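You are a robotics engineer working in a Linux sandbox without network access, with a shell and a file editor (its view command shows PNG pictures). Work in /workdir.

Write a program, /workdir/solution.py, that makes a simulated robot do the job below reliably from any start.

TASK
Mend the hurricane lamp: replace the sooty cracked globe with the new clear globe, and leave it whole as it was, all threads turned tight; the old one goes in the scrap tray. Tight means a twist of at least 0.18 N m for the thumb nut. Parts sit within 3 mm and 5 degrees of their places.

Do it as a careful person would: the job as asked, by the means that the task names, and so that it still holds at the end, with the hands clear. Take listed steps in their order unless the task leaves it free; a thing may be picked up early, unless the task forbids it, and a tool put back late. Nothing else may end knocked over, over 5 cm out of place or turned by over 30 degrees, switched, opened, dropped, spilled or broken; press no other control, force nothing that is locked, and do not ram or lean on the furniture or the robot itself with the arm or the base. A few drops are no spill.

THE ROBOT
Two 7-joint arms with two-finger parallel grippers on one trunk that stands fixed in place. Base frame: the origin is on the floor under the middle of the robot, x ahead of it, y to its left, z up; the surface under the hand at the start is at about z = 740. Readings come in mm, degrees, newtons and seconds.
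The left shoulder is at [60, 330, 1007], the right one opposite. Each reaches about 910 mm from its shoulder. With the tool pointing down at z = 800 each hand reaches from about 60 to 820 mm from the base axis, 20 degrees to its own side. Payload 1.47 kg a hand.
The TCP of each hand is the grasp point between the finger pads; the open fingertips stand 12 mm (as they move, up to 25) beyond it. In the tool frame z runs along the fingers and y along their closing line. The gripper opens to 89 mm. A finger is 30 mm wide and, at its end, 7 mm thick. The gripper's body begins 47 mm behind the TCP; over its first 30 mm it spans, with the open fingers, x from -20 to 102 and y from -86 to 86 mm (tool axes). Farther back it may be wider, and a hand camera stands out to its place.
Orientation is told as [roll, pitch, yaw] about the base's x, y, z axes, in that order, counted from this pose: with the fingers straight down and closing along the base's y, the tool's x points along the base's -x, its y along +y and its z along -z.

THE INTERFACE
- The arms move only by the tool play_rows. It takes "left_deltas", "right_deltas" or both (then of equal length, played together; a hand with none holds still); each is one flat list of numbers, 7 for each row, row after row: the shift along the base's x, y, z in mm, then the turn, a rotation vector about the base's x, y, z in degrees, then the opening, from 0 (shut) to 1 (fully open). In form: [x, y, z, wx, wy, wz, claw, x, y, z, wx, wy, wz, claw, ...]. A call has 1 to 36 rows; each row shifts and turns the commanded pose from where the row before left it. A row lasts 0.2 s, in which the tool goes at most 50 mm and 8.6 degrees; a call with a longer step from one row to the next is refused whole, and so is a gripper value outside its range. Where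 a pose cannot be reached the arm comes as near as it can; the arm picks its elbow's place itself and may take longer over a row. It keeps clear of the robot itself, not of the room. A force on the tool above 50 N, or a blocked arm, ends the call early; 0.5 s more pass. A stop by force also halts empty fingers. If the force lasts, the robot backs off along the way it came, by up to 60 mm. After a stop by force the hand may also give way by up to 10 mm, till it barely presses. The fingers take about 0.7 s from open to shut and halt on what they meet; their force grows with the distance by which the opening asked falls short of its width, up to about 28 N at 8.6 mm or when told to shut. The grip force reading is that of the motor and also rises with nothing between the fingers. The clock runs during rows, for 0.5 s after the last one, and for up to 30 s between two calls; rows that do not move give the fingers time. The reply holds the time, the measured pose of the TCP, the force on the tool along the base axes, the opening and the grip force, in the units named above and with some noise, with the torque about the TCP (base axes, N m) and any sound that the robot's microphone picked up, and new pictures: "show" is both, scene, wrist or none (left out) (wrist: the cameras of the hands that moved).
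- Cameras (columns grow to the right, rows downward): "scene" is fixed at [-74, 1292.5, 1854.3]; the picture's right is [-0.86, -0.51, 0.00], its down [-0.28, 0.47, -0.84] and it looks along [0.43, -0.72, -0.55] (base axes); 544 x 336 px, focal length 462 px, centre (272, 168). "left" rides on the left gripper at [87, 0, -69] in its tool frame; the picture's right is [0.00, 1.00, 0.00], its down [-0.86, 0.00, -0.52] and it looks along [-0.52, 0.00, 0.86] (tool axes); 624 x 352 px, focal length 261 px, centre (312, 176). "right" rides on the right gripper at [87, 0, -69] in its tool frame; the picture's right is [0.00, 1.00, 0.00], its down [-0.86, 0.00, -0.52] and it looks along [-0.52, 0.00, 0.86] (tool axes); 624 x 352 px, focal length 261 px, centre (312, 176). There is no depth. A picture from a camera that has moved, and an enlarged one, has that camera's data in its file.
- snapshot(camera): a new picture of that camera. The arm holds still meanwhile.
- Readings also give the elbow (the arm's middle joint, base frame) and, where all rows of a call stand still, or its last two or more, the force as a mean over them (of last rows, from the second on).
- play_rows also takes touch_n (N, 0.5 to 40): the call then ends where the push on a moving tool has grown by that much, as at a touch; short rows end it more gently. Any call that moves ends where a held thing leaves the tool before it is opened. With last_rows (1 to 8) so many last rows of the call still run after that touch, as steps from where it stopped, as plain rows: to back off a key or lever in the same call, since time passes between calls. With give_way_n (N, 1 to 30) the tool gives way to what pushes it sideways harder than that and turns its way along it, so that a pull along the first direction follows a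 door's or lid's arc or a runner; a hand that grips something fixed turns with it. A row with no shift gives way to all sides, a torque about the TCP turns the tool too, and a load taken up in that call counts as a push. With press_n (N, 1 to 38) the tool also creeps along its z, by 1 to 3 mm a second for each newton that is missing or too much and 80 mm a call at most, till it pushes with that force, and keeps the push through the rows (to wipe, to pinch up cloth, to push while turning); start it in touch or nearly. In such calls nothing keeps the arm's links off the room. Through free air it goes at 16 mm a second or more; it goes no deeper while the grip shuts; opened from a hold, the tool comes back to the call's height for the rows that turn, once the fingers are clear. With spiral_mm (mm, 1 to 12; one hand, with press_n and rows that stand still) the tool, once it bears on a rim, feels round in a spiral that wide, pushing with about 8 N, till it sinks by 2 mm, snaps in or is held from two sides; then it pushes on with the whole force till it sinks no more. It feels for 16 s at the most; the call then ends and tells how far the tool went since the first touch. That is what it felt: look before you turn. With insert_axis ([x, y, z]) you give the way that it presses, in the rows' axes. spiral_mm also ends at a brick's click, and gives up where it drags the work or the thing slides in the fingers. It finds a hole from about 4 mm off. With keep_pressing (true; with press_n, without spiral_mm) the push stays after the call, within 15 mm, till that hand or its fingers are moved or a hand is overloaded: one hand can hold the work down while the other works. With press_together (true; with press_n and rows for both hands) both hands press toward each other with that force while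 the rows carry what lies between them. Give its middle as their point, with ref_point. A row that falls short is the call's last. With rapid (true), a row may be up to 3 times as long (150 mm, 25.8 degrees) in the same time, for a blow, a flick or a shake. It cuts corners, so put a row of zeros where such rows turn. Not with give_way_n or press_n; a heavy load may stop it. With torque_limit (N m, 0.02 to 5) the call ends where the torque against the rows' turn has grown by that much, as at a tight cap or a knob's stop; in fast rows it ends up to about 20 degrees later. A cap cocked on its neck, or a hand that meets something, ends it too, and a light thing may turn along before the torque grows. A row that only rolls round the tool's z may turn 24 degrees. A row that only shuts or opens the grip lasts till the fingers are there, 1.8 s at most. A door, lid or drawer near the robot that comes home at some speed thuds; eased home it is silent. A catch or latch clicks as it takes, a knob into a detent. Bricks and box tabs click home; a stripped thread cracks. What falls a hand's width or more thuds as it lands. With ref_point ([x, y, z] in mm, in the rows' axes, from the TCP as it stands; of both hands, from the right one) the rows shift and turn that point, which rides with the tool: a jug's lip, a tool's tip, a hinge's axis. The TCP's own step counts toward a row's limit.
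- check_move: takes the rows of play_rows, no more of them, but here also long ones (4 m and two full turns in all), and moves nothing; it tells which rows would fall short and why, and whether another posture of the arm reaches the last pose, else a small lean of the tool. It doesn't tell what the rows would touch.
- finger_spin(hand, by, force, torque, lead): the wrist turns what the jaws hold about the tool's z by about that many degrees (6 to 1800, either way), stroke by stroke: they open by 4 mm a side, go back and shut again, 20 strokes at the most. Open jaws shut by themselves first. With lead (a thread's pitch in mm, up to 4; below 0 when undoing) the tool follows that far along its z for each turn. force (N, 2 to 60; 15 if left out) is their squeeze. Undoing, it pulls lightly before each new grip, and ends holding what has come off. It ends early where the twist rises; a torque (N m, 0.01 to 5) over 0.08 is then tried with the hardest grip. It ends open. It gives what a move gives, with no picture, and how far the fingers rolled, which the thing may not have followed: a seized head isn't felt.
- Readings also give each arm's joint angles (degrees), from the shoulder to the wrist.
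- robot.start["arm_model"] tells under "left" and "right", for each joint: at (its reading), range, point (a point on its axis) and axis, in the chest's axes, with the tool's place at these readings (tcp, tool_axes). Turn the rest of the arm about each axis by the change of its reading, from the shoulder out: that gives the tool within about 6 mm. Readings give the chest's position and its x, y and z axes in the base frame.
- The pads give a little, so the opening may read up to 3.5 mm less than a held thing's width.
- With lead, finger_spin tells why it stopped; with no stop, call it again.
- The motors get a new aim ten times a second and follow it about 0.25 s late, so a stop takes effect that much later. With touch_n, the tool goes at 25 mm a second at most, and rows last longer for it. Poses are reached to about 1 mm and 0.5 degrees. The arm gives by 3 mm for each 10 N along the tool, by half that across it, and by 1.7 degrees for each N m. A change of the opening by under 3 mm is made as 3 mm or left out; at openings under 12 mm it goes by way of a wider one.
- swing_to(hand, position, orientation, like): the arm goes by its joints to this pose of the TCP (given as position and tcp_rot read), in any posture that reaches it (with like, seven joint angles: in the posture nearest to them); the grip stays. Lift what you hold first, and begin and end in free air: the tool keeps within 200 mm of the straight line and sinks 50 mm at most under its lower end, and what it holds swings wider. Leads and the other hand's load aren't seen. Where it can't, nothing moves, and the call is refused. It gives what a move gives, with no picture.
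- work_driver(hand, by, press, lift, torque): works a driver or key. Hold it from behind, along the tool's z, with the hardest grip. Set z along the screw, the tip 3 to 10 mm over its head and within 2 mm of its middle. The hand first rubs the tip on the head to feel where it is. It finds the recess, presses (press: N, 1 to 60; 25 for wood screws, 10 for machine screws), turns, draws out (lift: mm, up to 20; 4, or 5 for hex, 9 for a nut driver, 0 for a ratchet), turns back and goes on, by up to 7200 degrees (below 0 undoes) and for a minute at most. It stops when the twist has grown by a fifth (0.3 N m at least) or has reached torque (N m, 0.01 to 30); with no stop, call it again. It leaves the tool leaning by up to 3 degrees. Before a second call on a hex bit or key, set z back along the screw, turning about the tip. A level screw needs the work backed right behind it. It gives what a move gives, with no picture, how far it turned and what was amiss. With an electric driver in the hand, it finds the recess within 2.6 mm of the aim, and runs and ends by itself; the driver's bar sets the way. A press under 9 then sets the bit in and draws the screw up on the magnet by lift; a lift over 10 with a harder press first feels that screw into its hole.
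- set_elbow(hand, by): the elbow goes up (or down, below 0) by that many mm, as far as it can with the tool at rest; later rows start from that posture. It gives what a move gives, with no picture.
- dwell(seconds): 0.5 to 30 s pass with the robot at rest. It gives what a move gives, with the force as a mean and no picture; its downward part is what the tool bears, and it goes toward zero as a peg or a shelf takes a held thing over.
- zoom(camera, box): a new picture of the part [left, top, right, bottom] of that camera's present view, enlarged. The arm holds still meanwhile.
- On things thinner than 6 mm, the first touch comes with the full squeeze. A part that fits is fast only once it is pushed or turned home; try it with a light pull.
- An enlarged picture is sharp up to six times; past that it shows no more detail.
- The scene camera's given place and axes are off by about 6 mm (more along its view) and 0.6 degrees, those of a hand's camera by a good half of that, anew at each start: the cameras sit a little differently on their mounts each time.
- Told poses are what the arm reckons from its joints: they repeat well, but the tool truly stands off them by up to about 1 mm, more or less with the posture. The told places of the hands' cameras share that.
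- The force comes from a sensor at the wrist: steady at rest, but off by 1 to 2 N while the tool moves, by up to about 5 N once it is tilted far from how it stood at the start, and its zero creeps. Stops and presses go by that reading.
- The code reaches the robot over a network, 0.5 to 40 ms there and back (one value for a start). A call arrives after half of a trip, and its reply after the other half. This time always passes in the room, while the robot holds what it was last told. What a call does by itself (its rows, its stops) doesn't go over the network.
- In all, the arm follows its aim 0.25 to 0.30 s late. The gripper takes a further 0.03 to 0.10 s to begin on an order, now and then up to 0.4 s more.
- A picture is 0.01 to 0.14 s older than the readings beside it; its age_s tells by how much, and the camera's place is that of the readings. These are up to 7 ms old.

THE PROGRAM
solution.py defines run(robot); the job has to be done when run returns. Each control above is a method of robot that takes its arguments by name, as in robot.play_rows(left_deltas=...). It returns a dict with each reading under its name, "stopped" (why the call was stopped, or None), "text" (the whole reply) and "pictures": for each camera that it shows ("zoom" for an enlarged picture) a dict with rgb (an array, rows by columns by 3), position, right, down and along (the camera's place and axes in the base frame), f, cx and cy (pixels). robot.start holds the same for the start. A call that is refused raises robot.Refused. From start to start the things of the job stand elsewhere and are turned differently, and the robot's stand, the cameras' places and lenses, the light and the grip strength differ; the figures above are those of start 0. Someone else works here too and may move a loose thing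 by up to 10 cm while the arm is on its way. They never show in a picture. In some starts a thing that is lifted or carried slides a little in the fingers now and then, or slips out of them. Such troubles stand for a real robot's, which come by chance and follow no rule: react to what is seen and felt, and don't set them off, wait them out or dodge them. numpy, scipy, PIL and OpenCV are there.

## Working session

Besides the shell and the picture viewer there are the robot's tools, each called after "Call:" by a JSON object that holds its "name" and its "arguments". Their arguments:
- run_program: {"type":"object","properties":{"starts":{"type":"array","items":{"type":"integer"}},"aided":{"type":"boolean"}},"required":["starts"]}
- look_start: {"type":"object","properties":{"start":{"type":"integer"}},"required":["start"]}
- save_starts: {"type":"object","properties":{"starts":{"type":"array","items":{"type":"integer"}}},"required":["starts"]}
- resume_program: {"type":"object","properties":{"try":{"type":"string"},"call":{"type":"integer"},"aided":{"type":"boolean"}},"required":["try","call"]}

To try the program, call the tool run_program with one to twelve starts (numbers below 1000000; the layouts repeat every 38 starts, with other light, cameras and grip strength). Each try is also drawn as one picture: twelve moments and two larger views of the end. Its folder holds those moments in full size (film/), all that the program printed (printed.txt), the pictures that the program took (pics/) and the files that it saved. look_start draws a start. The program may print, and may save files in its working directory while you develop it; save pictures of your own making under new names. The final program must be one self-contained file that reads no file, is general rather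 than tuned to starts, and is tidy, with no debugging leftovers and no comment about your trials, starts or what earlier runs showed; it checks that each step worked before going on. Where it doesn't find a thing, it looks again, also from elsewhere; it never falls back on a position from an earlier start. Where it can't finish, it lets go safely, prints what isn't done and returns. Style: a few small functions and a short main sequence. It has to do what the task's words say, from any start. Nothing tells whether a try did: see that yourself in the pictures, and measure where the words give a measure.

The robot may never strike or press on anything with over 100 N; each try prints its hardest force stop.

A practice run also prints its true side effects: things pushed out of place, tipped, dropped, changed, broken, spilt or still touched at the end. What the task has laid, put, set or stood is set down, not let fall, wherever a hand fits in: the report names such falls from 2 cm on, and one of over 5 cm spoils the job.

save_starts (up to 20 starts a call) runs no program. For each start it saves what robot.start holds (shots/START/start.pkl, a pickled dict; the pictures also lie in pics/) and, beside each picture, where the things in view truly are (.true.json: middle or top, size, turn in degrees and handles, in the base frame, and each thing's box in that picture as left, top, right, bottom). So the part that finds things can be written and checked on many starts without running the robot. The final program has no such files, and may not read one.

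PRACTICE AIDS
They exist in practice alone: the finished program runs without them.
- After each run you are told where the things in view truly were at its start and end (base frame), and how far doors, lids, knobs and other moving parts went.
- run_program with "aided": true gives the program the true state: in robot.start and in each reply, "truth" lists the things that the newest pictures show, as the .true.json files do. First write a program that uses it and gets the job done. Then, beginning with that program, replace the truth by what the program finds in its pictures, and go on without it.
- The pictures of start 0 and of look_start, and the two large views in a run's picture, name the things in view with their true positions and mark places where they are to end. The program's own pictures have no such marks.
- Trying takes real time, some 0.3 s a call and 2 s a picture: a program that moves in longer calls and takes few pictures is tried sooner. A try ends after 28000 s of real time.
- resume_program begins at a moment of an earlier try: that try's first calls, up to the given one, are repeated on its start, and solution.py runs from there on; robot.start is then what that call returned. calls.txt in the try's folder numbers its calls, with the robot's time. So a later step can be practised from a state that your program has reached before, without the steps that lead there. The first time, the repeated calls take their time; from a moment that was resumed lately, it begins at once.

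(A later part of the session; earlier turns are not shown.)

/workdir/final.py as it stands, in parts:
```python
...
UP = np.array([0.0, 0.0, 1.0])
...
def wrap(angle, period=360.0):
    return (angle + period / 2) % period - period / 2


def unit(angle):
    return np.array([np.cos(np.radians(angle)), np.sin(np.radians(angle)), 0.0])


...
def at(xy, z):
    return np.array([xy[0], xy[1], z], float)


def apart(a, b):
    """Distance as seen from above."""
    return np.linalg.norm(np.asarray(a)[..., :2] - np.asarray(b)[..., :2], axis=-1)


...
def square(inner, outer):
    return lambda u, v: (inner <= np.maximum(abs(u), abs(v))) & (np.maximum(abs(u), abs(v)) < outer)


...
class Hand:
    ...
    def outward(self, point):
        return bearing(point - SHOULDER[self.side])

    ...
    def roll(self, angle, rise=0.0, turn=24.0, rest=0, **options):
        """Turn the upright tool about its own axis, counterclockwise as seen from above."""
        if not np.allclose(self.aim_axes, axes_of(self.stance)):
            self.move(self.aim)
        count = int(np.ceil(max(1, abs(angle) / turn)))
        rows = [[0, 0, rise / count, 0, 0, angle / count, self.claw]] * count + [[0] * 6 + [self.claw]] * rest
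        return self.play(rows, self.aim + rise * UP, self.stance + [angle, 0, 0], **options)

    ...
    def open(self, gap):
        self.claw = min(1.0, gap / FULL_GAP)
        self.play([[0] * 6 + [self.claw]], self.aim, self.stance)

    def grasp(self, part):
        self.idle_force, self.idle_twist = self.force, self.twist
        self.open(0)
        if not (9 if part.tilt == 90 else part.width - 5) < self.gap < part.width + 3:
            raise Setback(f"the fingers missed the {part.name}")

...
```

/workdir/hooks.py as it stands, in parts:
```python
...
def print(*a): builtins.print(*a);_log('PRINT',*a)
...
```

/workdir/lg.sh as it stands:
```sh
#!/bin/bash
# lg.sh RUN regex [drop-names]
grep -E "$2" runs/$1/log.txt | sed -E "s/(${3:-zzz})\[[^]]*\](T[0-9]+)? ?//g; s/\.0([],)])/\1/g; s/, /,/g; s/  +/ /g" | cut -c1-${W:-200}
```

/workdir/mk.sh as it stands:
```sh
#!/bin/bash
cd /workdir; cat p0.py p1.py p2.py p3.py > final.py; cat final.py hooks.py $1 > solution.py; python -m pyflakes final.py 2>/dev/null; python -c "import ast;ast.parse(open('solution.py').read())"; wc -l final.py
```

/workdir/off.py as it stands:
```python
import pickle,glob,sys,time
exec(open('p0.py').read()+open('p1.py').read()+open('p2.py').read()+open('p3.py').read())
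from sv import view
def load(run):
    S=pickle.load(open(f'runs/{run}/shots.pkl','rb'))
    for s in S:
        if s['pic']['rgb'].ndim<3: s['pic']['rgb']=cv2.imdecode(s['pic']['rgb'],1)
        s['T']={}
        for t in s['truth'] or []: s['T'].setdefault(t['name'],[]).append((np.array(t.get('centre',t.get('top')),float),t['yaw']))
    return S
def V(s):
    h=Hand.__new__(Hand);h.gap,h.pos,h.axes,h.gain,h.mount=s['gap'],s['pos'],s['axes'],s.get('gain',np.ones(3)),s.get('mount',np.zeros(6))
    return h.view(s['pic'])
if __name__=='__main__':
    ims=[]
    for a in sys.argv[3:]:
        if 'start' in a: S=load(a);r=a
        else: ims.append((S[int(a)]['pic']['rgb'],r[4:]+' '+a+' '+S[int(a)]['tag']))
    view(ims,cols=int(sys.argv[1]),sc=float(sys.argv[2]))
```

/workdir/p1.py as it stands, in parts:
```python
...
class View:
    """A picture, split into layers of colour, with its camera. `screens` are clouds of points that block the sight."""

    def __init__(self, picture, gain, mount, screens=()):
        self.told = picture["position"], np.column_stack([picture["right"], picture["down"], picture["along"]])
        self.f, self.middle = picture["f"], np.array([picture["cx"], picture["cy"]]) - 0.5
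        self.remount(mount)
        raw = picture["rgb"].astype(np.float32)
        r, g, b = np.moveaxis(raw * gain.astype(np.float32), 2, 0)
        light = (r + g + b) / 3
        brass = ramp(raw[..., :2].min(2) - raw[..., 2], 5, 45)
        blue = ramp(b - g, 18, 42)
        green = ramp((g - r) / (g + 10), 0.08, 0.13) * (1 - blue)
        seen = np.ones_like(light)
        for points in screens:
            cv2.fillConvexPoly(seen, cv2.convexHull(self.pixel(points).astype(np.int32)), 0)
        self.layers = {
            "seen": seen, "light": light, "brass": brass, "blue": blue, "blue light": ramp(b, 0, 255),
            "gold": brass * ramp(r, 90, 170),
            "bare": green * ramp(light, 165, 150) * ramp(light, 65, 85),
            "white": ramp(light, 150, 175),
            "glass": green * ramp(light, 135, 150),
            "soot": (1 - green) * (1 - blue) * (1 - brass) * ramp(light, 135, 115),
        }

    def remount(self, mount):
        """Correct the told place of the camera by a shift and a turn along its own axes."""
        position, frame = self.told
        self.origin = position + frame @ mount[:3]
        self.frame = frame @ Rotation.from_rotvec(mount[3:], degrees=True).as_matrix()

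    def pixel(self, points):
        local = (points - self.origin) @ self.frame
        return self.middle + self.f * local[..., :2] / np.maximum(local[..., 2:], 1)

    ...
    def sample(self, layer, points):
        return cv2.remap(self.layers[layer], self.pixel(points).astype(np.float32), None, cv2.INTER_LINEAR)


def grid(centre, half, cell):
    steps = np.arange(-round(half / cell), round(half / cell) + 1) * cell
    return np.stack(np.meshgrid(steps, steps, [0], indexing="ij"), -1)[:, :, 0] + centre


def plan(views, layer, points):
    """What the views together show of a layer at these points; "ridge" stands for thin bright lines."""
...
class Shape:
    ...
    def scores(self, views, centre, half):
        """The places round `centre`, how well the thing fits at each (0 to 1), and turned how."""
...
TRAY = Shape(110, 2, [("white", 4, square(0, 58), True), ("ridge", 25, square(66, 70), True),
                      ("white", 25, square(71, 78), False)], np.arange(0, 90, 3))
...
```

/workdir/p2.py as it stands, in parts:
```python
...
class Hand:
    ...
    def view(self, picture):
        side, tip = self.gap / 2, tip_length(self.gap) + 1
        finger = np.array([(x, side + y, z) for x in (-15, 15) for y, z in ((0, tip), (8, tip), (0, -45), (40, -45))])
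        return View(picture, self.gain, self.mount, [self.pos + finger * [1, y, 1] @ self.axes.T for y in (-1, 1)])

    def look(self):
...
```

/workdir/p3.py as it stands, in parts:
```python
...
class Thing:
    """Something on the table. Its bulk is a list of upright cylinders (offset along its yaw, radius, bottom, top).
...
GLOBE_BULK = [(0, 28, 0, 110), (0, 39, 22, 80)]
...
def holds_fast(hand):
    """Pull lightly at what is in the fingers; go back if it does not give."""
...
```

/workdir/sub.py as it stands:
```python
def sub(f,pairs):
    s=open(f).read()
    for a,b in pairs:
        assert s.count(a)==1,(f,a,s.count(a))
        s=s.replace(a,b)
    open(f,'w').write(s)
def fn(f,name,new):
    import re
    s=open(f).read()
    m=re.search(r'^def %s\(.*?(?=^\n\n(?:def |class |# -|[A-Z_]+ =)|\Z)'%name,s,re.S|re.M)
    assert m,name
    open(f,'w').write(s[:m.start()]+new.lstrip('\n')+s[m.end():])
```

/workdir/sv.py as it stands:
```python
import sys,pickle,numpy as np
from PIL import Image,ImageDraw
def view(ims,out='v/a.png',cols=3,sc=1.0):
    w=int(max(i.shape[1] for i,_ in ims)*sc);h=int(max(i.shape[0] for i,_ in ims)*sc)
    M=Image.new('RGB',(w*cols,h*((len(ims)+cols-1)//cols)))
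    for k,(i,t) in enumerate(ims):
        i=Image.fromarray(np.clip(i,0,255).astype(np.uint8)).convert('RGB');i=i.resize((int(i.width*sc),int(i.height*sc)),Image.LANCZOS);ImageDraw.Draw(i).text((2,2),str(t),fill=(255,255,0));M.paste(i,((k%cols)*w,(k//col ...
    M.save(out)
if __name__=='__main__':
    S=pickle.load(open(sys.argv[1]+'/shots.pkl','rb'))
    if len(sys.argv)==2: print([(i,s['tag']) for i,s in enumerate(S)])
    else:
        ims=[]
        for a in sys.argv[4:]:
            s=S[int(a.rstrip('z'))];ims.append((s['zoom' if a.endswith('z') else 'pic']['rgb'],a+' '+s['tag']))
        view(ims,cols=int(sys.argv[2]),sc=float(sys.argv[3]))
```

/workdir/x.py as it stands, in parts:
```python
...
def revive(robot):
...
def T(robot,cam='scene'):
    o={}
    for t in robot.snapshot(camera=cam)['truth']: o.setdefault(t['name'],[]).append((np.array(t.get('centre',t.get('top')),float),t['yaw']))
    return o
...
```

View /workdir/runs/034_start81/film.png

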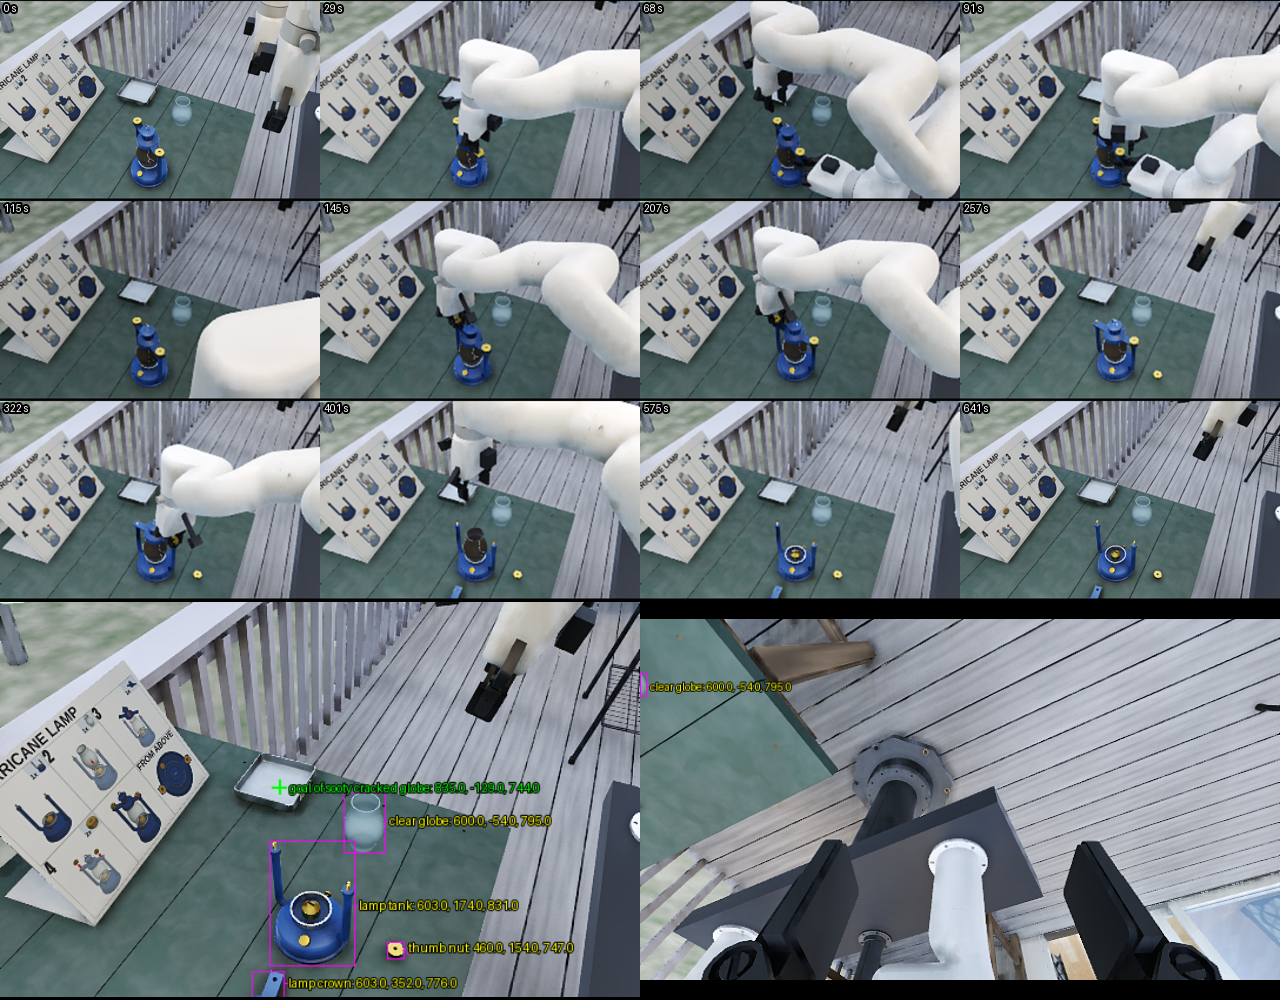

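```bash
cd /workdir && W=210 ./lg.sh 034_start45 'PRINT|! |hold_lamp|tighten_nut' | head -14; echo; grep -n "PRINT" runs/034_start102/log.txt | head -5; grep -B14 -m1 'PRINT remove crown' runs/034_start102/log.txt | sed -E 's/\.0([],)])/\1/g; s/, /,/g; s/  +/ /g; s/(sooty|clear|tray)\[[^]]*\] ?//g' | cut -c1-200; echo;  grep -B14 -m1 'PRINT fit new' runs/034_start102/log.txt | sed -E 's/\.0([],)])/\1/g; s/, /,/g; s/  +/ /g; s/(sooty|clear|tray)\[[^]]*\] ?//g' | cut -c1-200;echo;  grep -B14 -m1 'PRINT fit new' runs/034_start41/log.txt | sed -E 's/\.0([],)])/\1/g; s/, /,/g; s/  +/ /g; s/(sooty|clear|tray)\[[^]]*\] ?//g' | cut -c1-200
```

```text
 23.3 ! fit_circle gold [393.66,49.71,925] 12.6 an outline is not clear in the picture
 43.4 > hold_lamp (thumb nut,thumb nut)
 311.1 ! stud_tip [381.24,60.12,740] a stud is not in sight
 397.6 ! grasp L new globe the fingers missed the new globe
 397.6 PRINT fit new globe: the fingers missed the new globe
 595.8 > tighten_nut thumb nut
 602.7 > hold_lamp (thumb nut)
 732.5 > tighten_nut thumb nut
 736.3 > hold_lamp (thumb nut)
 742.2 PRINT tighten nut: the robot refused: it found no way there; nothing moved
 756.2 > tighten_nut thumb nut
 763.9 > hold_lamp (thumb nut)
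 770.1 PRINT tighten nut: the robot refused: it found no way there; nothing moved
 782.1 > tighten_nut thumb nut

188: 316.9  PRINT remove crown: the lamp is not where it was
224: 349.9  PRINT remove crown: the lamp is not where it was
260: 384.2  PRINT remove crown: the lamp is not where it was
327: 473.2  PRINT fit new globe: the lamp is not where it was
365: 513.7  PRINT fit new globe: the lamp is not where it was
 314.4 stud_tip [612.57,367.2,740] -> [613.33,365.83,922]
 314.4 ! stud_tip [554.02,244.45,740] a stud is not in sight
 315.6 PIC 23 call 206 snapshot tank[588,302,831,-112] crown[588,302,934,-112] nut[440,370,747,-90] nut[439,231,747,-104] 
 315.6 PIC 24 call 207 zoom 
 315.6 find POSTS [583.3,305.83,740] 12 -> ([575.8,308.83,740],57,0.993)
 315.6 place_lamp [575.8,308.83,740] 57.0 -> None
 315.6 stud_tip [612.83,365.86,740] -> [613.32,365.76,922]
 315.6 ! stud_tip [538.76,251.8,740] a stud is not in sight
 316.9 PIC 25 call 209 snapshot tank[588,302,831,-112] crown[588,302,934,-112] nut[440,370,747,-90] nut[439,231,747,-104] 
 316.9 PIC 26 call 210 zoom 
 316.9 find POSTS [575.8,308.83,740] 12 -> ([565.3,313.33,740],46.5,0.993)
 316.9 place_lamp [565.3,313.33,740] 46.5 -> None
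 316.9 stud_tip [612.11,362.65,740] -> [613.38,365.82,922]
 316.9 ! stud_tip [518.49,264,740] a stud is not in sight
 316.9 PRINT remove crown: the lamp is not where it was

 470.5 stud_tip [613.67,366.85,740] -> [613.29,366.32,922]
 470.5 ! stud_tip [548.78,247.34,740] a stud is not in sight
 471.8 PIC 59 call 323 snapshot tank[588,302,831,-112] crown[521,450,776,-86] nut[440,370,747,-90] nut[439,231,747,-104] 
 471.8 PIC 60 call 324 zoom 
 471.8 find POSTS [581.23,307.1,740] 12 -> ([575.23,310.1,740],57,0.993)
 471.8 place_lamp [575.23,310.1,740] 57.0 -> None
 471.8 stud_tip [612.26,367.12,740] -> [613.29,366.35,922]
 471.8 ! stud_tip [538.19,253.07,740] a stud is not in sight
 473.2 PIC 61 call 326 snapshot tank[588,302,831,-112] crown[521,450,776,-86] nut[440,370,747,-90] nut[439,231,747,-104] 
 473.2 PIC 62 call 327 zoom 
 473.2 find POSTS [575.23,310.1,740] 12 -> ([564.73,313.1,740],45,0.993)
 473.2 place_lamp [564.73,313.1,740] 45.0 -> None
 473.2 stud_tip [612.81,361.18,740] -> [613.58,366.37,922]
 473.2 ! stud_tip [516.64,265.01,740] a stud is not in sight
 473.2 PRINT fit new globe: the lamp is not where it was

 474.4 stud_tip [552.44,208.12,740] -> [552.36,208.93,922]
 474.4 ! stud_tip [469.65,100.22,740] a stud is not in sight
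 475.5 PIC 44 call 316 snapshot tank[511,155,831,-127] crown[660,268,776,-80] nut[420,290,747,-118] nut[360,109,747,158] 
 475.5 PIC 45 call 317 zoom 
 475.5 find POSTS [511.04,154.17,740] 12 -> ([505.04,158.67,740],46.5,0.993)
 475.5 place_lamp [505.04,158.67,740] 46.5 -> None
 475.5 stud_tip [551.85,207.99,740] -> [552.07,208.89,922]
 475.5 ! stud_tip [458.23,109.34,740] a stud is not in sight
 476.8 PIC 46 call 319 snapshot tank[511,155,831,-127] crown[660,268,776,-80] nut[420,290,747,-118] nut[360,109,747,158] 
 476.8 PIC 47 call 320 zoom 
 476.8 find POSTS [505.04,158.67,740] 12 -> ([499.04,163.17,740],39,0.993)
 476.8 place_lamp [499.04,163.17,740] 39.0 -> None
 476.8 stud_tip [551.89,205.96,740] -> [552.41,209.29,922]
 476.8 ! stud_tip [446.2,120.37,740] a stud is not in sight
 476.8 PRINT fit new globe: the lamp is not where it was
```

```bash
cd /workdir && python off.py 3 0.8 034_start102 22 24 60 034_start41 43 45 034_start81 33
```

```text
(no output)
```

View /workdir/v/a.png

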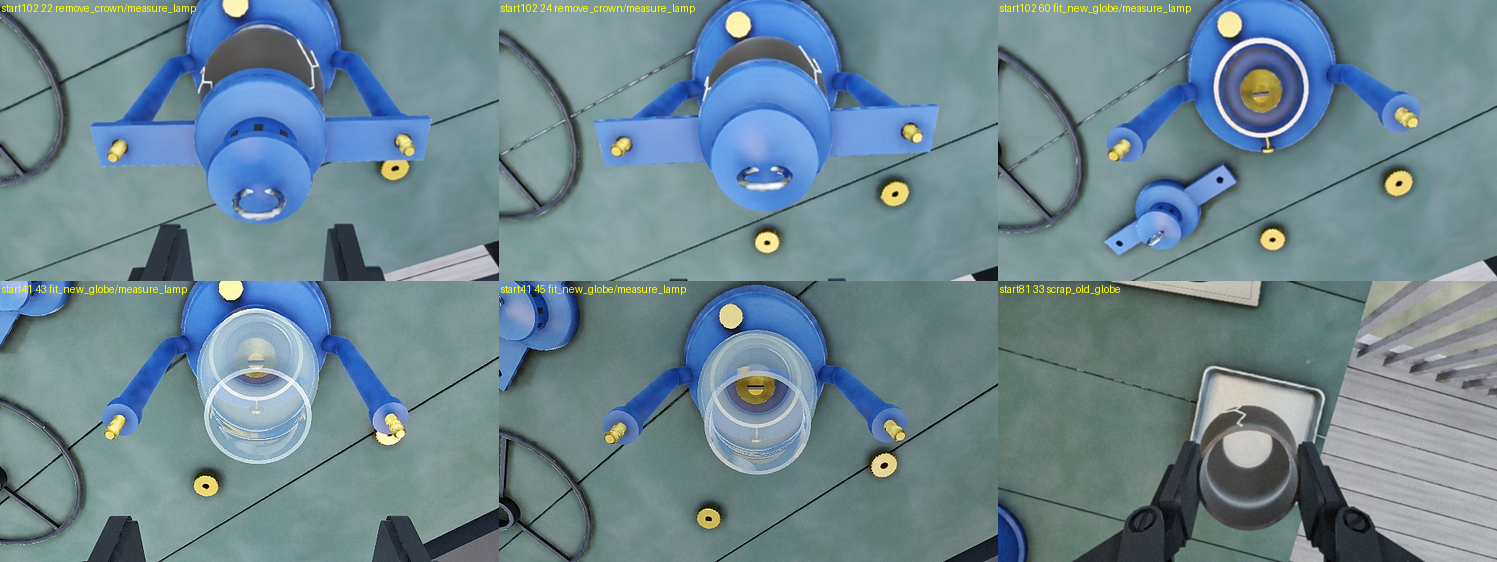

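```bash
cd /workdir && python - <<'E'
from sub import *
sub('p1.py',[('''    """A picture, split into layers of colour, with its camera. `screens` are clouds of points that block the sight."""

    def __init__(self, picture, gain, mount, screens=()):''','''    """A picture, split into layers of colour, with its camera."""

    def __init__(self, picture, gain, mount):'''),
('''        seen = np.ones_like(light)
        for points in screens:
            cv2.fillConvexPoly(seen, cv2.convexHull(self.pixel(points).astype(np.int32)), 0)
''',''),
('"seen": seen,','"seen": np.ones_like(light),'),
('''    def remount(self, mount):''','''    def hide(self, points):
        """Leave out what this cloud of points covers."""
        cv2.fillConvexPoly(self.layers["seen"], cv2.convexHull(self.pixel(points).astype(np.int32)), 0)

    def remount(self, mount):''')])
sub('p2.py',[('''        return View(picture, self.gain, self.mount, [self.pos + finger * [1, y, 1] @ self.axes.T for y in (-1, 1)])
''','''        view = View(picture, self.gain, self.mount)
        for y in (-1, 1):
            view.hide(self.pos + finger * [1, y, 1] @ self.axes.T)
        return view
''')])
E
cat > t3.py <<'E'
from off import *
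def masked(sh,v,centre,half,eps=0.1):
    points, local = grid(centre, half + sh.size, sh.cell), grid(0, sh.size, sh.cell)
    best=(0,None)
    sc=np.ones((len(sh.yaws),*points.shape[:2]))
    for layer,h,outline,there in sh.parts:
        m=plan([v],layer,points+h*UP);s=v.sample('seen',points+h*UP)
        if not there: m=1-m
        for k,yaw in enumerate(sh.yaws):
            mask=outline(local@unit(yaw),local@unit(yaw+90));mask=mask/mask.sum()
            sc[k]*=cv2.filter2D(m*s,-1,mask)/(cv2.filter2D(s,-1,mask)+eps)
    return points,sc.max(0)
for run in sorted(glob.glob('runs/026*')+glob.glob('runs/034*')):
    S=load(run[5:])
    for i,s in enumerate(S):
        if s['zoom'] or s['tag']!='scrap_old_globe' or 'scrap tray' not in s['T'] or 'sooty cracked globe' not in s['T']: continue
        c=at(s['T']['scrap tray'][0][0],740);g=s['T']['sooty cracked globe'][0][0]
        if apart(c,g)>40: continue
        v=V(s);o=[]
        th=Thing('g',None,GLOBE_BULK);th.foot=g-55*UP
        for k in range(3):
            if k==1: v.hide(np.array([th.foot+r*unit(a)+z*UP for r,z in((28,0),(39,22),(39,80),(28,110)) for a in range(0,360,20)]))
            p,sc=TRAY.scores([v],c,130)[:2] if k<2 else masked(TRAY,v,c,130)
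            d=apart(p,c);o.append('%.2f/%.2f'%(sc[d<15].max(),sc[(d>30)&(d<130)].max()))
        print(run[5:],i,s['side'][0],'gap%d'%s['gap'],*o)
E
python t3.py
```

```text
026_start42 38 r gap52 0.21/0.20 0.25/0.22 0.32/0.23
026_start42 39 r gap69 0.24/0.21 0.26/0.22 0.32/0.22
026_start44 26 r gap53 0.20/0.21 0.26/0.22 0.35/0.21
026_start44 27 r gap68 0.24/0.16 0.26/0.17 0.30/0.16
026_start45 37 r gap54 0.34/0.27 0.36/0.27 0.45/0.30
026_start45 38 r gap69 0.32/0.26 0.35/0.24 0.42/0.26
026_start47 25 l gap54 0.31/0.25 0.33/0.26 0.42/0.31
026_start47 26 l gap69 0.30/0.22 0.32/0.23 0.39/0.27
026_start64 25 l gap54 0.25/0.21 0.28/0.21 0.42/0.20
026_start64 26 l gap69 0.43/0.25 0.40/0.22 0.47/0.21
026_start72 25 l gap53 0.27/0.26 0.29/0.27 0.37/0.30
026_start72 26 l gap69 0.27/0.22 0.30/0.22 0.39/0.23
026_start74 25 l gap53 0.29/0.23 0.33/0.22 0.45/0.20
026_start74 26 l gap68 0.37/0.23 0.42/0.22 0.51/0.22
026_start75 25 l gap53 0.24/0.27 0.29/0.28 0.40/0.28
026_start75 26 l gap69 0.31/0.25 0.33/0.25 0.40/0.25
034_start102 55 l gap53 0.19/0.15 0.21/0.15 0.36/0.15
034_start102 56 l gap69 0.44/0.26 0.35/0.21 0.44/0.23
034_start41 31 l gap52 0.20/0.21 0.25/0.23 0.36/0.23
034_start41 32 l gap69 0.22/0.17 0.26/0.18 0.33/0.20
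034_start45 28 r gap52 0.29/0.25 0.32/0.26 0.42/0.27
034_start45 29 r gap68 0.29/0.22 0.33/0.23 0.41/0.24
034_start47 25 l gap53 0.25/0.22 0.28/0.23 0.39/0.24
034_start47 26 l gap69 0.28/0.22 0.32/0.23 0.40/0.24
034_start55 25 l gap52 0.28/0.19 0.31/0.21 0.40/0.21
034_start55 26 l gap69 0.28/0.19 0.32/0.19 0.42/0.20
034_start57 26 r gap53 0.24/0.21 0.29/0.23 0.37/0.24
034_start57 27 r gap69 0.25/0.20 0.29/0.22 0.36/0.23
034_start67 35 l gap53 0.24/0.19 0.28/0.20 0.36/0.19
034_start67 36 l gap68 0.29/0.21 0.33/0.22 0.41/0.22
034_start75 25 l gap54 0.22/0.21 0.23/0.22 0.37/0.22
034_start75 26 l gap69 0.35/0.26 0.34/0.23 0.40/0.23
034_start81 33 r gap53 0.20/0.16 0.20/0.15 0.29/0.15
034_start82 25 l gap53 0.23/0.16 0.23/0.15 0.36/0.16
034_start82 26 l gap69 0.43/0.25 0.36/0.19 0.44/0.20
034_start89 25 l gap54 0.25/0.20 0.28/0.21 0.41/0.22
034_start89 26 l gap69 0.36/0.22 0.38/0.22 0.46/0.22
```

```bash
cd /workdir && cat > moves.py <<'E'
import sys,glob,re,numpy as np
for r in sorted(sum((glob.glob('runs/%s_*'%a) for a in sys.argv[1:]),[])):
    last={};step='';ev=[]
    for l in open(r+'/log.txt'):
        m=re.match(r'\s*([\d.]+)  > (\w+)',l)
        if m and m[2] not in('survey','take_stock','stand_clear'): step=m[2]
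        if 'snapshot' in l:
            t=float(l.split()[0])
            for n,p in re.findall(r'(tank|clear|tray)\[([^]]*)\]',l):
                p=np.array(eval(p),float)
                if n in last and np.linalg.norm(p[:2]-last[n][0][:2])>18 and (n!='clear' or abs(p[2]-795)+abs(last[n][0][2]-795)<4): ev.append('%s %.0fmm %+.0fdeg t%.0f-%.0f %s-%s'%(n,np.linalg.norm(p[:2]-last[n][0][:2]),(p[3]-last[n][0][3]+180)%360-180,last[n][1],t,last[n][2],step))
                last[n]=(p,t,step)
        if 'slipped' in l and 'PRINT' in l: ev.append(' '.join(l.split()[:1]+l.split()[2:8]))
    print(r[5:],'; '.join(ev))
E
python moves.py 026 034; grep -B12 -A3 -m1 'PRINT scrap old' runs/034_start41/log.txt | sed -E 's/\.0([],)])/\1/g; s/, /,/g; s/  +/ /g; s/(nut|clear|crown)\[[^]]*\] ?//g' | cut -c1-220
```

```text
026_start41 
026_start42 291.7 remove nut: the thumb nut slipped; tank 57mm -47deg t323-354 remove_nut-remove_crown; clear 96mm -79deg t323-354 remove_nut-remove_crown
026_start44 
026_start45 224.8 remove nut: the thumb nut slipped; 700.5 start nut: the thumb nut slipped
026_start47 
026_start55 
026_start57 
026_start64 
026_start67 
026_start72 
026_start74 
026_start75 
034_start102 
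034_start112 195.3 remove nut: the thumb nut slipped
034_start41 366.8 scrap old globe: the old globe
034_start45 clear 26mm +0deg t387-393 fit_new_globe-fit_new_globe; clear 58mm +2deg t393-414 fit_new_globe-fit_new_globe
034_start47 clear 22mm +0deg t382-387 fit_new_globe-fit_new_globe; clear 33mm +1deg t387-400 fit_new_globe-fit_new_globe
034_start55 
034_start57 
034_start67 
034_start75 
034_start81 tank 28mm +23deg t122-232 remove_nut-remove_nut
034_start82 
034_start89 
 352.9 > scrap_old_globe 
 352.9 plan_carry (L,R) old globe [604,-136,744] -> (L,[18.72,12,0],[-40.58,12,0])
 352.9 > pinpoint L old globe [18.72,12,0]
 358.4 PIC 23 call 233 snapshot tank[511,155,831,-127] sooty[511,155,851,-127] tray[603,-135,752,-148]
 358.4 find OLD_GLOBE [511.12,154.3,796] 12 -> ([511.12,154.3,796],0,0.835)
 358.4 PIC 24 call 234 zoom 
 358.4 fit_circle light [511.12,154.3,906] 25.7 -> ([510.96,154.13,906],25.7)
 358.4 > pick L old globe [18.72,12,0] 70
 362.2 creep L [509.78,153.73,911.87] -> None pos [510,153.2,912.4] F [-0.4,-0.3,0.7] tw 0 gap 72.0 J [31,1,-7,128,-12,43,51]
 364.0 grasp L old globe -> None pos [509.9,153.3,912.5] F [-0.4,-0.4,0.4] tw 0.01 gap 53.6 J [31,1,-7,128,-12,43,51]
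 366.8 STOP call 240 stopped in row 1 (left hand): the held thing left the tool; the commanded pose is now the measured one [] [511.4,152.6,981.8]
 366.8 ! play call 240 left the old globe slipped out of the fingers to [604.18,82.03,982.5] [18.72,12,0] pos [511.4,152.6,981.8] F [-0.4,-0.3,0.3] gap 0.0 J [31,-4,-6,122,-11,54,50]
 366.8 PRINT scrap old globe: the old globe slipped out of the fingers
 366.8 > stand_clear 
 370.9 > free_lamp 
 370.9 > survey 
```

```bash
cd /workdir && F='s/\.0([],)])/\1/g; s/, /,/g; s/  +/ /g; s/(sooty|clear|crown|tray)\[[^]]*\] ?//g; s/ J \[.*//'; awk '$1>60 && $1<233' runs/034_start81/log.txt | grep -E 'roll|PIC.*snap|grasp|holds|>' | grep -v 'roll L -3[0-9][0-9]' | sed -E "$F" | cut -c1-170 | head -40; echo; awk '$1>226 && $1<241' runs/034_start112/log.txt | grep -E 'roll|grasp|holds' | sed -E "$F"; echo;  awk '$1>280 && $1<345' runs/026_start42/log.txt | grep -E 'roll|grasp|holds|PIC.*snap' | sed -E "$F" | cut -c1-170
```

```text
 61.2 creep R [546.81,240.7,877.59] -> None pos [546.3,239.9,877.3] F [-1.8,2,-0.1] tw -0.21 gap 31.6
 62.2 grasp R lamp -> None pos [546.1,240.3,877.6] F [-1.9,3,0.2] tw -0.08 gap 13.5
 62.2 > pinpoint L thumb nut [-15.55,0,0]
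 70.2 PIC 13 call 43 snapshot tank[613,200,831,-34] nut[557,237,918,-34] nut[670,162,918,-34] 
 70.2 find BRASS_BIT [667.75,160.91,911] 12 -> ([667.75,160.91,911],0,0.975)
 70.2 find NUT [667.75,160.91,911] 18 -> ([667.75,159.91,911],0,0.99)
 70.2 fit_circle gold [667.75,159.91,925] 12.6 -> ([667.99,160.32,925],12.9)
 71.5 roll L -60.0 -> True pos [668.3,160.4,972.7] F [0,0.2,0] tw 0 gap 43.5
 74.9 settle L [667.99,160.32,954] -> None pos [667.9,161,953.7] F [-0.3,-0.3,0] tw 0 gap 43.5
 76.3 creep L [667.58,160.82,938] -> None pos [667.6,160.6,937.7] F [-0.2,-0.3,0] tw 0 gap 43.5
 77.5 grasp L thumb nut -> None pos [667.9,160.3,937.8] F [1.4,-0.2,0.4] tw 0 gap 25.7
 80.5 roll L 120 0.0333 -> True pos [667.9,159.6,938.2] F [1.8,-2.5,-0.1] tw -0.03 gap 25.7
 82.7 > pinpoint L thumb nut [-10.41,0,0]
 88.8 PIC 15 call 59 snapshot tank[613,200,831,-34] nut[557,237,918,-34] nut[670,162,919,86] 
 88.8 find BRASS_BIT [556.29,238.84,911] 12 -> ([552.29,240.84,911],0,0.977)
 88.8 find NUT [552.29,240.84,911] 18 -> ([554.29,236.84,911],0,0.99)
 88.8 fit_circle gold [554.29,236.84,925] 12.6 -> ([555.33,236.69,925],12.9)
 90.2 roll L -60.0 -> True pos [556.1,238.9,972.3] F [-0.3,-0.1,0] tw 0 gap 44.0
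 93.6 settle L [555.33,236.69,954] -> None pos [555.6,236.1,954] F [0.1,0,-0.2] tw 0 gap 44.0
 95.0 creep L [555.12,236.19,938] -> None pos [554.9,236.2,938.2] F [0.4,0,0.1] tw 0.01 gap 44.0
 96.3 grasp L thumb nut -> None pos [555.4,236.5,938.2] F [1.3,0.7,0.8] tw 0.03 gap 25.1
 99.3 roll L 120 0.0333 -> True pos [555.1,235.1,938.2] F [1.4,-2.3,-0.1] tw -0.01 gap 25.1
 101.7 > free_lamp 
 115.1 > remove_nut thumb nut
 115.1 > pinpoint L thumb nut [-15.59,0,0]
 121.8 PIC 17 call 82 snapshot tank[613,200,831,-33] nut[557,237,919,86] nut[670,162,919,86] 
 121.8 find BRASS_BIT [667.99,160.32,911] 12 -> ([665.99,160.32,911],0,0.969)
 121.8 find NUT [665.99,160.32,911] 18 -> ([668.99,161.32,911],0,0.99)
 121.8 fit_circle gold [668.99,161.32,925] 12.6 -> ([668.34,161.43,925],12.9)
 123.9 roll L -160.0 -> True pos [668.8,160.9,973.8] F [0.1,0,0] tw 0 gap 44.0
 127.3 settle L [668.34,161.43,954] -> None pos [668.1,161.4,953.7] F [0,0.1,-0.1] tw 0 gap 44.0
 128.7 creep L [668.09,161.1,938] -> None pos [668.2,160.7,938.1] F [-0.3,0,0.1] tw 0.01 gap 44.0
 129.7 grasp L thumb nut -> None pos [668.6,160.5,938] F [1.7,-1.3,0.1] tw 0.02 gap 25.1
 133.2 roll L 320 0.589 -> True pos [667.8,160.8,938] F [-2.3,0.5,0.2] tw 0.02 gap 25.1
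 140.7 settle L [668.34,161.43,939.22] -> None pos [667.8,162.3,939.1] F [-0.1,0,-0.1] tw 0 gap 35.9
 141.7 grasp L thumb nut -> None pos [668.1,161.1,939.5] F [1.9,-2,0.2] tw 0 gap 25.1
 145.1 roll L 320 0.589 -> True pos [668,161.6,939.3] F [-1.6,0.6,2.3] tw 0.02 gap 25.1
 152.7 settle L [668.34,161.43,940.11] -> None pos [667.2,161.4,940.1] F [0.3,0.2,-0.1] tw 0 gap 35.9
 153.9 grasp L thumb nut -> None pos [667.5,160.9,940.3] F [1.7,-1.2,0.7] tw 0.02 gap 25.7
 158.1 roll L 320 0.589 -> True pos [667.8,161.9,940.4] F [0.1,-1.9,0.1] tw 0.02 gap 25.7

 229.5 roll L -160.0 -> True pos [652.9,274.6,979.1] F [0.6,0.3,-0.1] tw -0.02 gap 43.7
 233.3 grasp L thumb nut -> None pos [658.3,275.2,944.5] F [0.5,1,0] tw 0 gap 24.6
 236.8 roll L 320 0.589 -> True pos [658.1,274.9,944.6] F [0.7,1.5,-0.1] tw -0.18 gap 23.8
 238.6 holds_fast L -> False

 281.3 roll L -320.0 -> True pos [561.8,48.4,942.9] F [0.9,0.1,0.1] tw 0 gap 35.7
 285.4 grasp L thumb nut -> None pos [562.6,48.8,942.8] F [0.4,-0.1,0.2] tw 0.02 gap 24.5
 288.8 roll L 320 0.589 -> True pos [563,48.7,943] F [0.4,-1.4,0.4] tw 0 gap 24.1
 290.3 holds_fast L -> False
 305.6 PIC 21 call 209 snapshot tank[584,113,831,-108] nut[441,189,747,-56] nut[563,48,924,64] 
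 307.0 PIC 22 call 211 snapshot tank[584,113,831,-108] nut[441,189,747,-56] nut[563,48,924,64] 
 309.8 PIC 23 call 213 snapshot tank[584,113,831,-108] nut[441,189,747,-56] nut[563,48,924,64] 
 311.3 PIC 24 call 215 snapshot tank[584,113,831,-108] nut[441,189,747,-56] nut[563,48,924,64] 
 322.8 PIC 25 call 220 snapshot tank[584,113,831,-108] nut[441,189,747,-56] nut[563,48,924,64] 
 324.8 roll L -160.0 -> True pos [556.8,47.6,979.7] F [0.7,-0.2,0.3] tw 0 gap 44.4
 330.6 grasp L thumb nut -> None pos [562.2,48.1,944.1] F [1.1,1.4,0.7] tw 0.01 gap 24.5
 334.0 roll L 320 0.589 -> True pos [561.7,48.3,944.1] F [0.6,0.9,0.6] tw -0.02 gap 23.4
 335.5 holds_fast L -> False
```

```bash
cd /workdir && F='s/\.0([],)])/\1/g; s/, /,/g; s/  +/ /g; s/(sooty|clear|crown|tray)\[[^]]*\] ?//g; s/ J \[.*//'; awk '$1>158 && $1<262' runs/034_start81/log.txt | grep -E 'roll|PIC.*snap|holds|PRINT' | grep -v 'roll L -3[0-9][0-9]' | sed -E "$F" | cut -c1-150 | head -12; for r in runs/034_*; do echo $r $(grep -E 'roll L 320' $r/log.txt | sed -E 's/.*F \[[^,]*,[^,]*, ([^]]*)\] tw ([^ ]*).*/\2(\1)/' | tr '\n' ' '); done
```

```text
 158.1 roll L 320 0.589 -> True pos [667.8,161.9,940.4] F [0.1,-1.9,0.1] tw 0.02 gap 25.7
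 171.2 roll L 320 0.589 -> True pos [667.5,159.7,941.1] F [-0.8,-1.5,-0.2] tw 0.03 gap 25.1
 183.5 roll L 320 0.589 -> True pos [668.1,160.5,942.1] F [-2.1,-0.6,0.1] tw 0.02 gap 24.8
 195.4 roll L 320 0.589 -> True pos [667.6,160.7,942.7] F [0.2,0.3,-0.1] tw -0.02 gap 24.0
 205.4 roll L 320 0.589 -> True pos [667.6,160.9,943.4] F [-1.9,-0.3,0.4] tw 0 gap 23.5
 207.0 holds_fast L -> False
 231.8 PIC 19 call 149 snapshot tank[604,174,831,-10] nut[537,185,919,109] nut[460,154,747,1] 
 231.8 PRINT remove nut: the thumb nut is not where it was
 244.7 PIC 20 call 160 snapshot tank[604,174,831,-10] nut[537,185,919,109] nut[460,154,747,1] 
 246.2 PIC 21 call 162 snapshot tank[604,174,831,-10] nut[537,185,919,109] nut[460,154,747,1] 
 249.1 PIC 22 call 164 snapshot tank[604,174,831,-10] nut[537,185,919,109] nut[460,154,747,1] 
 250.6 PIC 23 call 166 snapshot tank[604,174,831,-10] nut[537,185,919,109] nut[460,154,747,1] 
runs/034_start102 -0.03(3.0) -0.02(2.9) 0(0.8) 0.02(2.8) 0.01(1.2) -0.03(0.4) -0.01(3.2) -0.03(3.2) 0.02(3.0) 0(2.8) 0(2.8) -0.04(2.9) -0.01(0.7) 0(3.3)
runs/034_start112 -0.03(2.7) -0.02(2.6) -0.03(2.3) -0.03(0.1) 0.01(-0.1) 0.02(-0.2) -0.01(0.0) -0.18(-0.1)
runs/034_start41 0.03(2.6) -0.03(0.2) -0.02(0.7) -0.03(0.6) -0.03(3.4) -0.04(3.0) 0(2.9) 0(2.3) -0.03(3.1) -0.03(2.9) -0.04(2.7) -0.03(2.9) -0.03(2.8) 0(0.1)
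runs/034_start45 0(2.5) -0.01(3.4) -0.02(0.7) 0.02(0.0) 0.04(2.5) 0.03(0.7) 0.01(4.0) -0.01(2.4) -0.02(2.6) -0.01(2.4) -0.01(2.5) -0.01(0.4) 0(0.5) 0.01(0.0)
runs/034_start47 -0.02(1.9) 0.01(2.1) -0.02(1.7) 0.01(0.3) 0.02(0.3) -0.02(1.4) 0(-0.4) -0.02(2.5) -0.02(2.8) -0.01(2.3) -0.02(0.1) 0(0.2) 0(0.5) 0.01(0.0)
runs/034_start55 0.02(1.7) -0.03(2.2) 0(2.6) 0(0.4) -0.03(1.5) -0.01(2.6) 0(0.7) 0.01(0.5) 0.01(0.6) -0.01(0.6) -0.02(0.1) -0.01(1.2) -0.01(0.3) 0(0.2)
runs/034_start57 0.03(2.7) 0.03(1.9) 0(2.7) 0.02(2.4) -0.02(2.4) 0.01(2.1) 0.01(0.3) -0.02(2.7) -0.02(1.7) 0(2.4) -0.02(2.6) -0.02(2.7) -0.01(2.4) 0.02(0.1)
runs/034_start67 0.03(2.9) -0.02(2.8) -0.03(2.7) 0(2.6) -0.04(2.2) -0.02(2.3) -0.01(0.4) 0.01(3.2) -0.03(2.9) -0.03(3.0) 0(2.5) -0.02(2.5) 0.01(0.8) 0(0.5)
runs/034_start75 0(1.6) 0.01(0.0) 0(2.0) 0(2.2) -0.03(2.5) -0.03(2.3) 0.01(0.5) 0.02(-0.9) 0.01(-0.1) -0.02(0.2) 0.02(0.3) -0.01(0.7) -0.03(2.9) 0(0.4)
runs/034_start81 0.02(0.2) 0.02(2.3) 0.02(0.1) 0.03(-0.2) 0.02(0.1) -0.02(-0.1) 0(0.4) -0.02(0.1) -0.02(2.1) -0.02(1.5) -0.02(2.4) -0.02(2.6) 0.02(-0.6) 0(-0.4)
runs/034_start82 -0.01(2.0) -0.01(2.6) 0(2.6) 0.01(2.7) 0.02(2.6) -0.02(1.9) 0(0.2) 0.02(3.4) -0.03(2.7) 0(2.8) 0(2.7) -0.03(0.1) -0.02(2.8) 0(0.3)
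runs/034_start89 0.02(2.9) 0.02(2.6) -0.02(2.5) 0(3.3) 0(2.2) 0.02(3.0) 0.01(2.5) 0.01(3.7) -0.01(3.3) 0(1.1) 0.02(1.0) -0.01(2.8) -0.01(0.7) 0.03(0.9)
```

```bash
cd /workdir && grep -n -E '^ *(15[0-9]|160)[ :.]' runs/034_start112/calls.txt | cut -c1-120; grep -m1 -A1 'calibrate' runs/034_start112/log.txt | head -1; python - <<'E'
from off import *
S=load('034_start112');print(S[-1]['mount'].round(2).tolist())
E
cat > e1.py <<'E'
@experiment
def run(robot):
    b,_=revive(robot);h=b.left;h.stance[0]=h.outward(h.pos)-160+wrap(h.stance[0]-h.outward(h.pos)+160)
    def st(s):
        t=T(robot,'left');print(s,h.pos,h.force,h.twist,h.gap,{k:[(np.round(a).tolist(),y) for a,y in v] for k,v in t.items() if 'nut' in k or 'tank' in k})
    st('start');h.idle_force=h.force
    nut=b.nuts[0];h.grasp(nut);st('grasp')
    print('fast',holds_fast(h));st('pulled')
    for k in range(3):
        print(h.roll(20,turn=5,torque_limit=0.1));st('rolled')
E
cat exp.py e1.py > x.py; ./mk.sh x.py
```

```text
150:150 227.3 s snapshot
151:151 227.4 s zoom
152:152 229.5 s play_rows
153:153 230.5 s play_rows
154:154 231.8 s play_rows
155:155 233.3 s play_rows
156:156 236.8 s play_rows
157:157 238.6 s play_rows
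158:158 240.0 s play_rows
159:159 241.4 s play_rows
160:160 245.5 s play_rows
  14.5  > calibrate 
[1.16, -2.85, 4.35, -0.06, 0.23, -0.12]
1251 final.py
```

Call:
{"name": "resume_program", "arguments": {"try": "runs/034_start112", "call": 154, "aided": true}}

```text
start 112: the program ran to its end; ended at 240 s after 15 calls; force stops 0; side effects: hurr nut0 is still touched; picture: runs/035_start112/film.png
truly, at the start (base frame, mm): lamp tank middle [611.0, 227.0, 831.0], turned -135.0 degrees; clear globe middle [545.0, -8.0, 795.0], turned -21.0 degrees; lamp crown middle [611.0, 227.0, 934.0], turned -135.0 degrees; thumb nut middle [659.0, 276.0, 918.0], turned -135.0 degrees; thumb nut middle [563.0, 179.0, 918.0], turned -135.0 degrees; sooty cracked globe middle [611.0, 227.0, 851.0], turned -135.0 degrees; scrap tray top [696.0, -58.0, 744.0], turned -87.0 degrees; scrap tray middle [696.0, -58.0, 752.0], turned -87.0 degrees
truly, at the end (base frame, mm): lamp tank middle [611.0, 226.0, 831.0], turned -135.0 degrees; clear globe middle [545.0, -8.0, 795.0], turned -21.0 degrees; lamp crown middle [611.0, 226.0, 934.0], turned -135.0 degrees; thumb nut middle [658.0, 275.0, 927.0], turned 103.0 degrees; sooty cracked globe middle [611.0, 226.0, 851.0], turned -135.0 degrees; leaflet middle [922.0, 75.0, 873.0], turned -101.0 degrees; hanging eye middle [770.0, 540.0, 764.0], turned -90.0 degrees; perch ring middle [615.0, 570.0, 746.0], turned -90.0 degrees; scrap tray middle [696.0, -58.0, 752.0], turned -87.0 degrees; ant moat middle [780.0, 630.0, 752.0], turned -90.0 degrees
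start [658.4 274.9 944.8] [0.4 0.7 0. ] -0.02 43.7 {'lamp tank': [([611.0, 226.0, 831.0], -135.0)], 'thumb nut': [([659.0, 274.0, 924.0], 43.0)]}
grasp [658.4 275.  944.7] [ 0.7  1.  -0.1] 0.0 24.6 {'lamp tank': [([611.0, 226.0, 831.0], -135.0)], 'thumb nut': [([659.0, 274.0, 924.0], 43.0)]}
fast False
pulled [658.  275.  947.2] [ 0.5  0.3 -0.7] 0.0 24.6 {'lamp tank': [([611.0, 226.0, 831.0], -135.0)], 'thumb nut': [([659.0, 274.0, 927.0], 43.0)]}
True
rolled [658.2 274.3 946.8] [ 0.6  0.3 -0.5] -0.01 24.6 {'lamp tank': [([611.0, 226.0, 831.0], -135.0)], 'thumb nut': [([659.0, 274.0, 927.0], 63.0)]}
True
rolled [658.3 275.3 947.5] [ 0.5  0.4 -0.5] -0.01 24.6 {'lamp tank': [([611.0, 226.0, 831.0], -135.0)], 'thumb nut': [([659.0, 275.0, 927.0], 83.0)]}
True
rolled [658.2 275.  947.2] [ 0.5  0.3 -0.4] -0.02 24.6 {'lamp tank': [([611.0, 226.0, 831.0], -135.0)], 'thumb nut': [([658.0, 275.0, 927.0], 103.0)]}
```

```bash
cd /workdir && cat > t3.py <<'E'
from off import *
def sc(v,c,yaw):
    loc=grid(0,90,2);u,w=loc@unit(yaw),loc@unit(yaw+90);o=[]
    for layer,h,outl in(('white',4,square(0,58)),('white',25,square(72,84))):
        p=c+loc+h*UP;s=v.sample('seen',p)*outl(u,w);o.append((v.sample(layer,p)*s).sum()/(s.sum()+1e-6))
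    return o[0]*(1-o[1]),o
for run in sorted(glob.glob('runs/026*')+glob.glob('runs/034*')):
    S=load(run[5:])
    for i,s in enumerate(S):
        if s['zoom'] or s['tag']!='scrap_old_globe' or 'scrap tray' not in s['T'] or 'sooty cracked globe' not in s['T'] or s['gap']>60: continue
        c=at(s['T']['scrap tray'][0][0],740);y=s['T']['scrap tray'][0][1];g=s['T']['sooty cracked globe'][0][0]
        if apart(c,g)>40: continue
        v=V(s);v.hide(np.array([g-55*UP+r*unit(a)+z*UP for r,z in((28,0),(39,22),(39,80),(28,110)) for a in range(0,360,20)]))
        t=sc(v,c,y)
        print(run[5:],s['side'][0],'%.2f (%.2f %.2f)'%(t[0],*t[1]),'| 8mm min %.2f |'%min(sc(v,c+8*unit(a),y)[0] for a in range(0,360,30)),*['%.2f'%max(sc(v,c+d*unit(a),y)[0] for a in range(0,360,30)) for d in(35,50,75,100)])
E
python t3.py
```

```text
026_start42 r 0.92 (0.98 0.06) | 8mm min 0.72 | 0.59 0.49 0.44 0.28
026_start44 r 0.87 (0.92 0.06) | 8mm min 0.74 | 0.65 0.46 0.35 0.27
026_start45 r 1.00 (1.00 0.00) | 8mm min 0.90 | 0.73 0.70 0.56 0.33
026_start47 l 1.00 (1.00 0.00) | 8mm min 0.89 | 0.69 0.65 0.66 0.27
026_start64 l 1.00 (1.00 0.00) | 8mm min 0.88 | 0.66 0.70 0.86 0.32
026_start72 l 1.00 (1.00 0.00) | 8mm min 0.86 | 0.56 0.48 0.31 0.27
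026_start74 l 1.00 (1.00 0.00) | 8mm min 0.89 | 0.57 0.49 0.45 0.26
026_start75 l 1.00 (1.00 0.00) | 8mm min 0.86 | 0.63 0.58 0.65 0.44
034_start102 l 0.93 (0.93 0.00) | 8mm min 0.76 | 0.59 0.46 0.36 0.28
034_start41 l 1.00 (1.00 0.00) | 8mm min 0.81 | 0.64 0.65 0.80 0.48
034_start45 r 1.00 (1.00 0.00) | 8mm min 0.90 | 0.64 0.59 0.54 0.35
034_start47 l 0.97 (0.97 0.00) | 8mm min 0.84 | 0.67 0.67 0.75 0.87
034_start55 l 1.00 (1.00 0.00) | 8mm min 0.88 | 0.58 0.49 0.36 0.28
034_start57 r 0.97 (0.99 0.02) | 8mm min 0.78 | 0.67 0.64 0.81 0.64
034_start67 l 0.94 (0.94 0.00) | 8mm min 0.80 | 0.53 0.42 0.27 0.16
034_start75 l 1.00 (1.00 0.00) | 8mm min 0.83 | 0.65 0.84 0.70 0.21
034_start81 r 0.71 (0.77 0.08) | 8mm min 0.58 | 0.53 0.43 0.32 0.25
034_start82 l 0.99 (0.99 0.00) | 8mm min 0.82 | 0.65 0.70 0.33 0.26
034_start89 l 1.00 (1.00 0.00) | 8mm min 0.88 | 0.57 0.52 0.45 0.32
```

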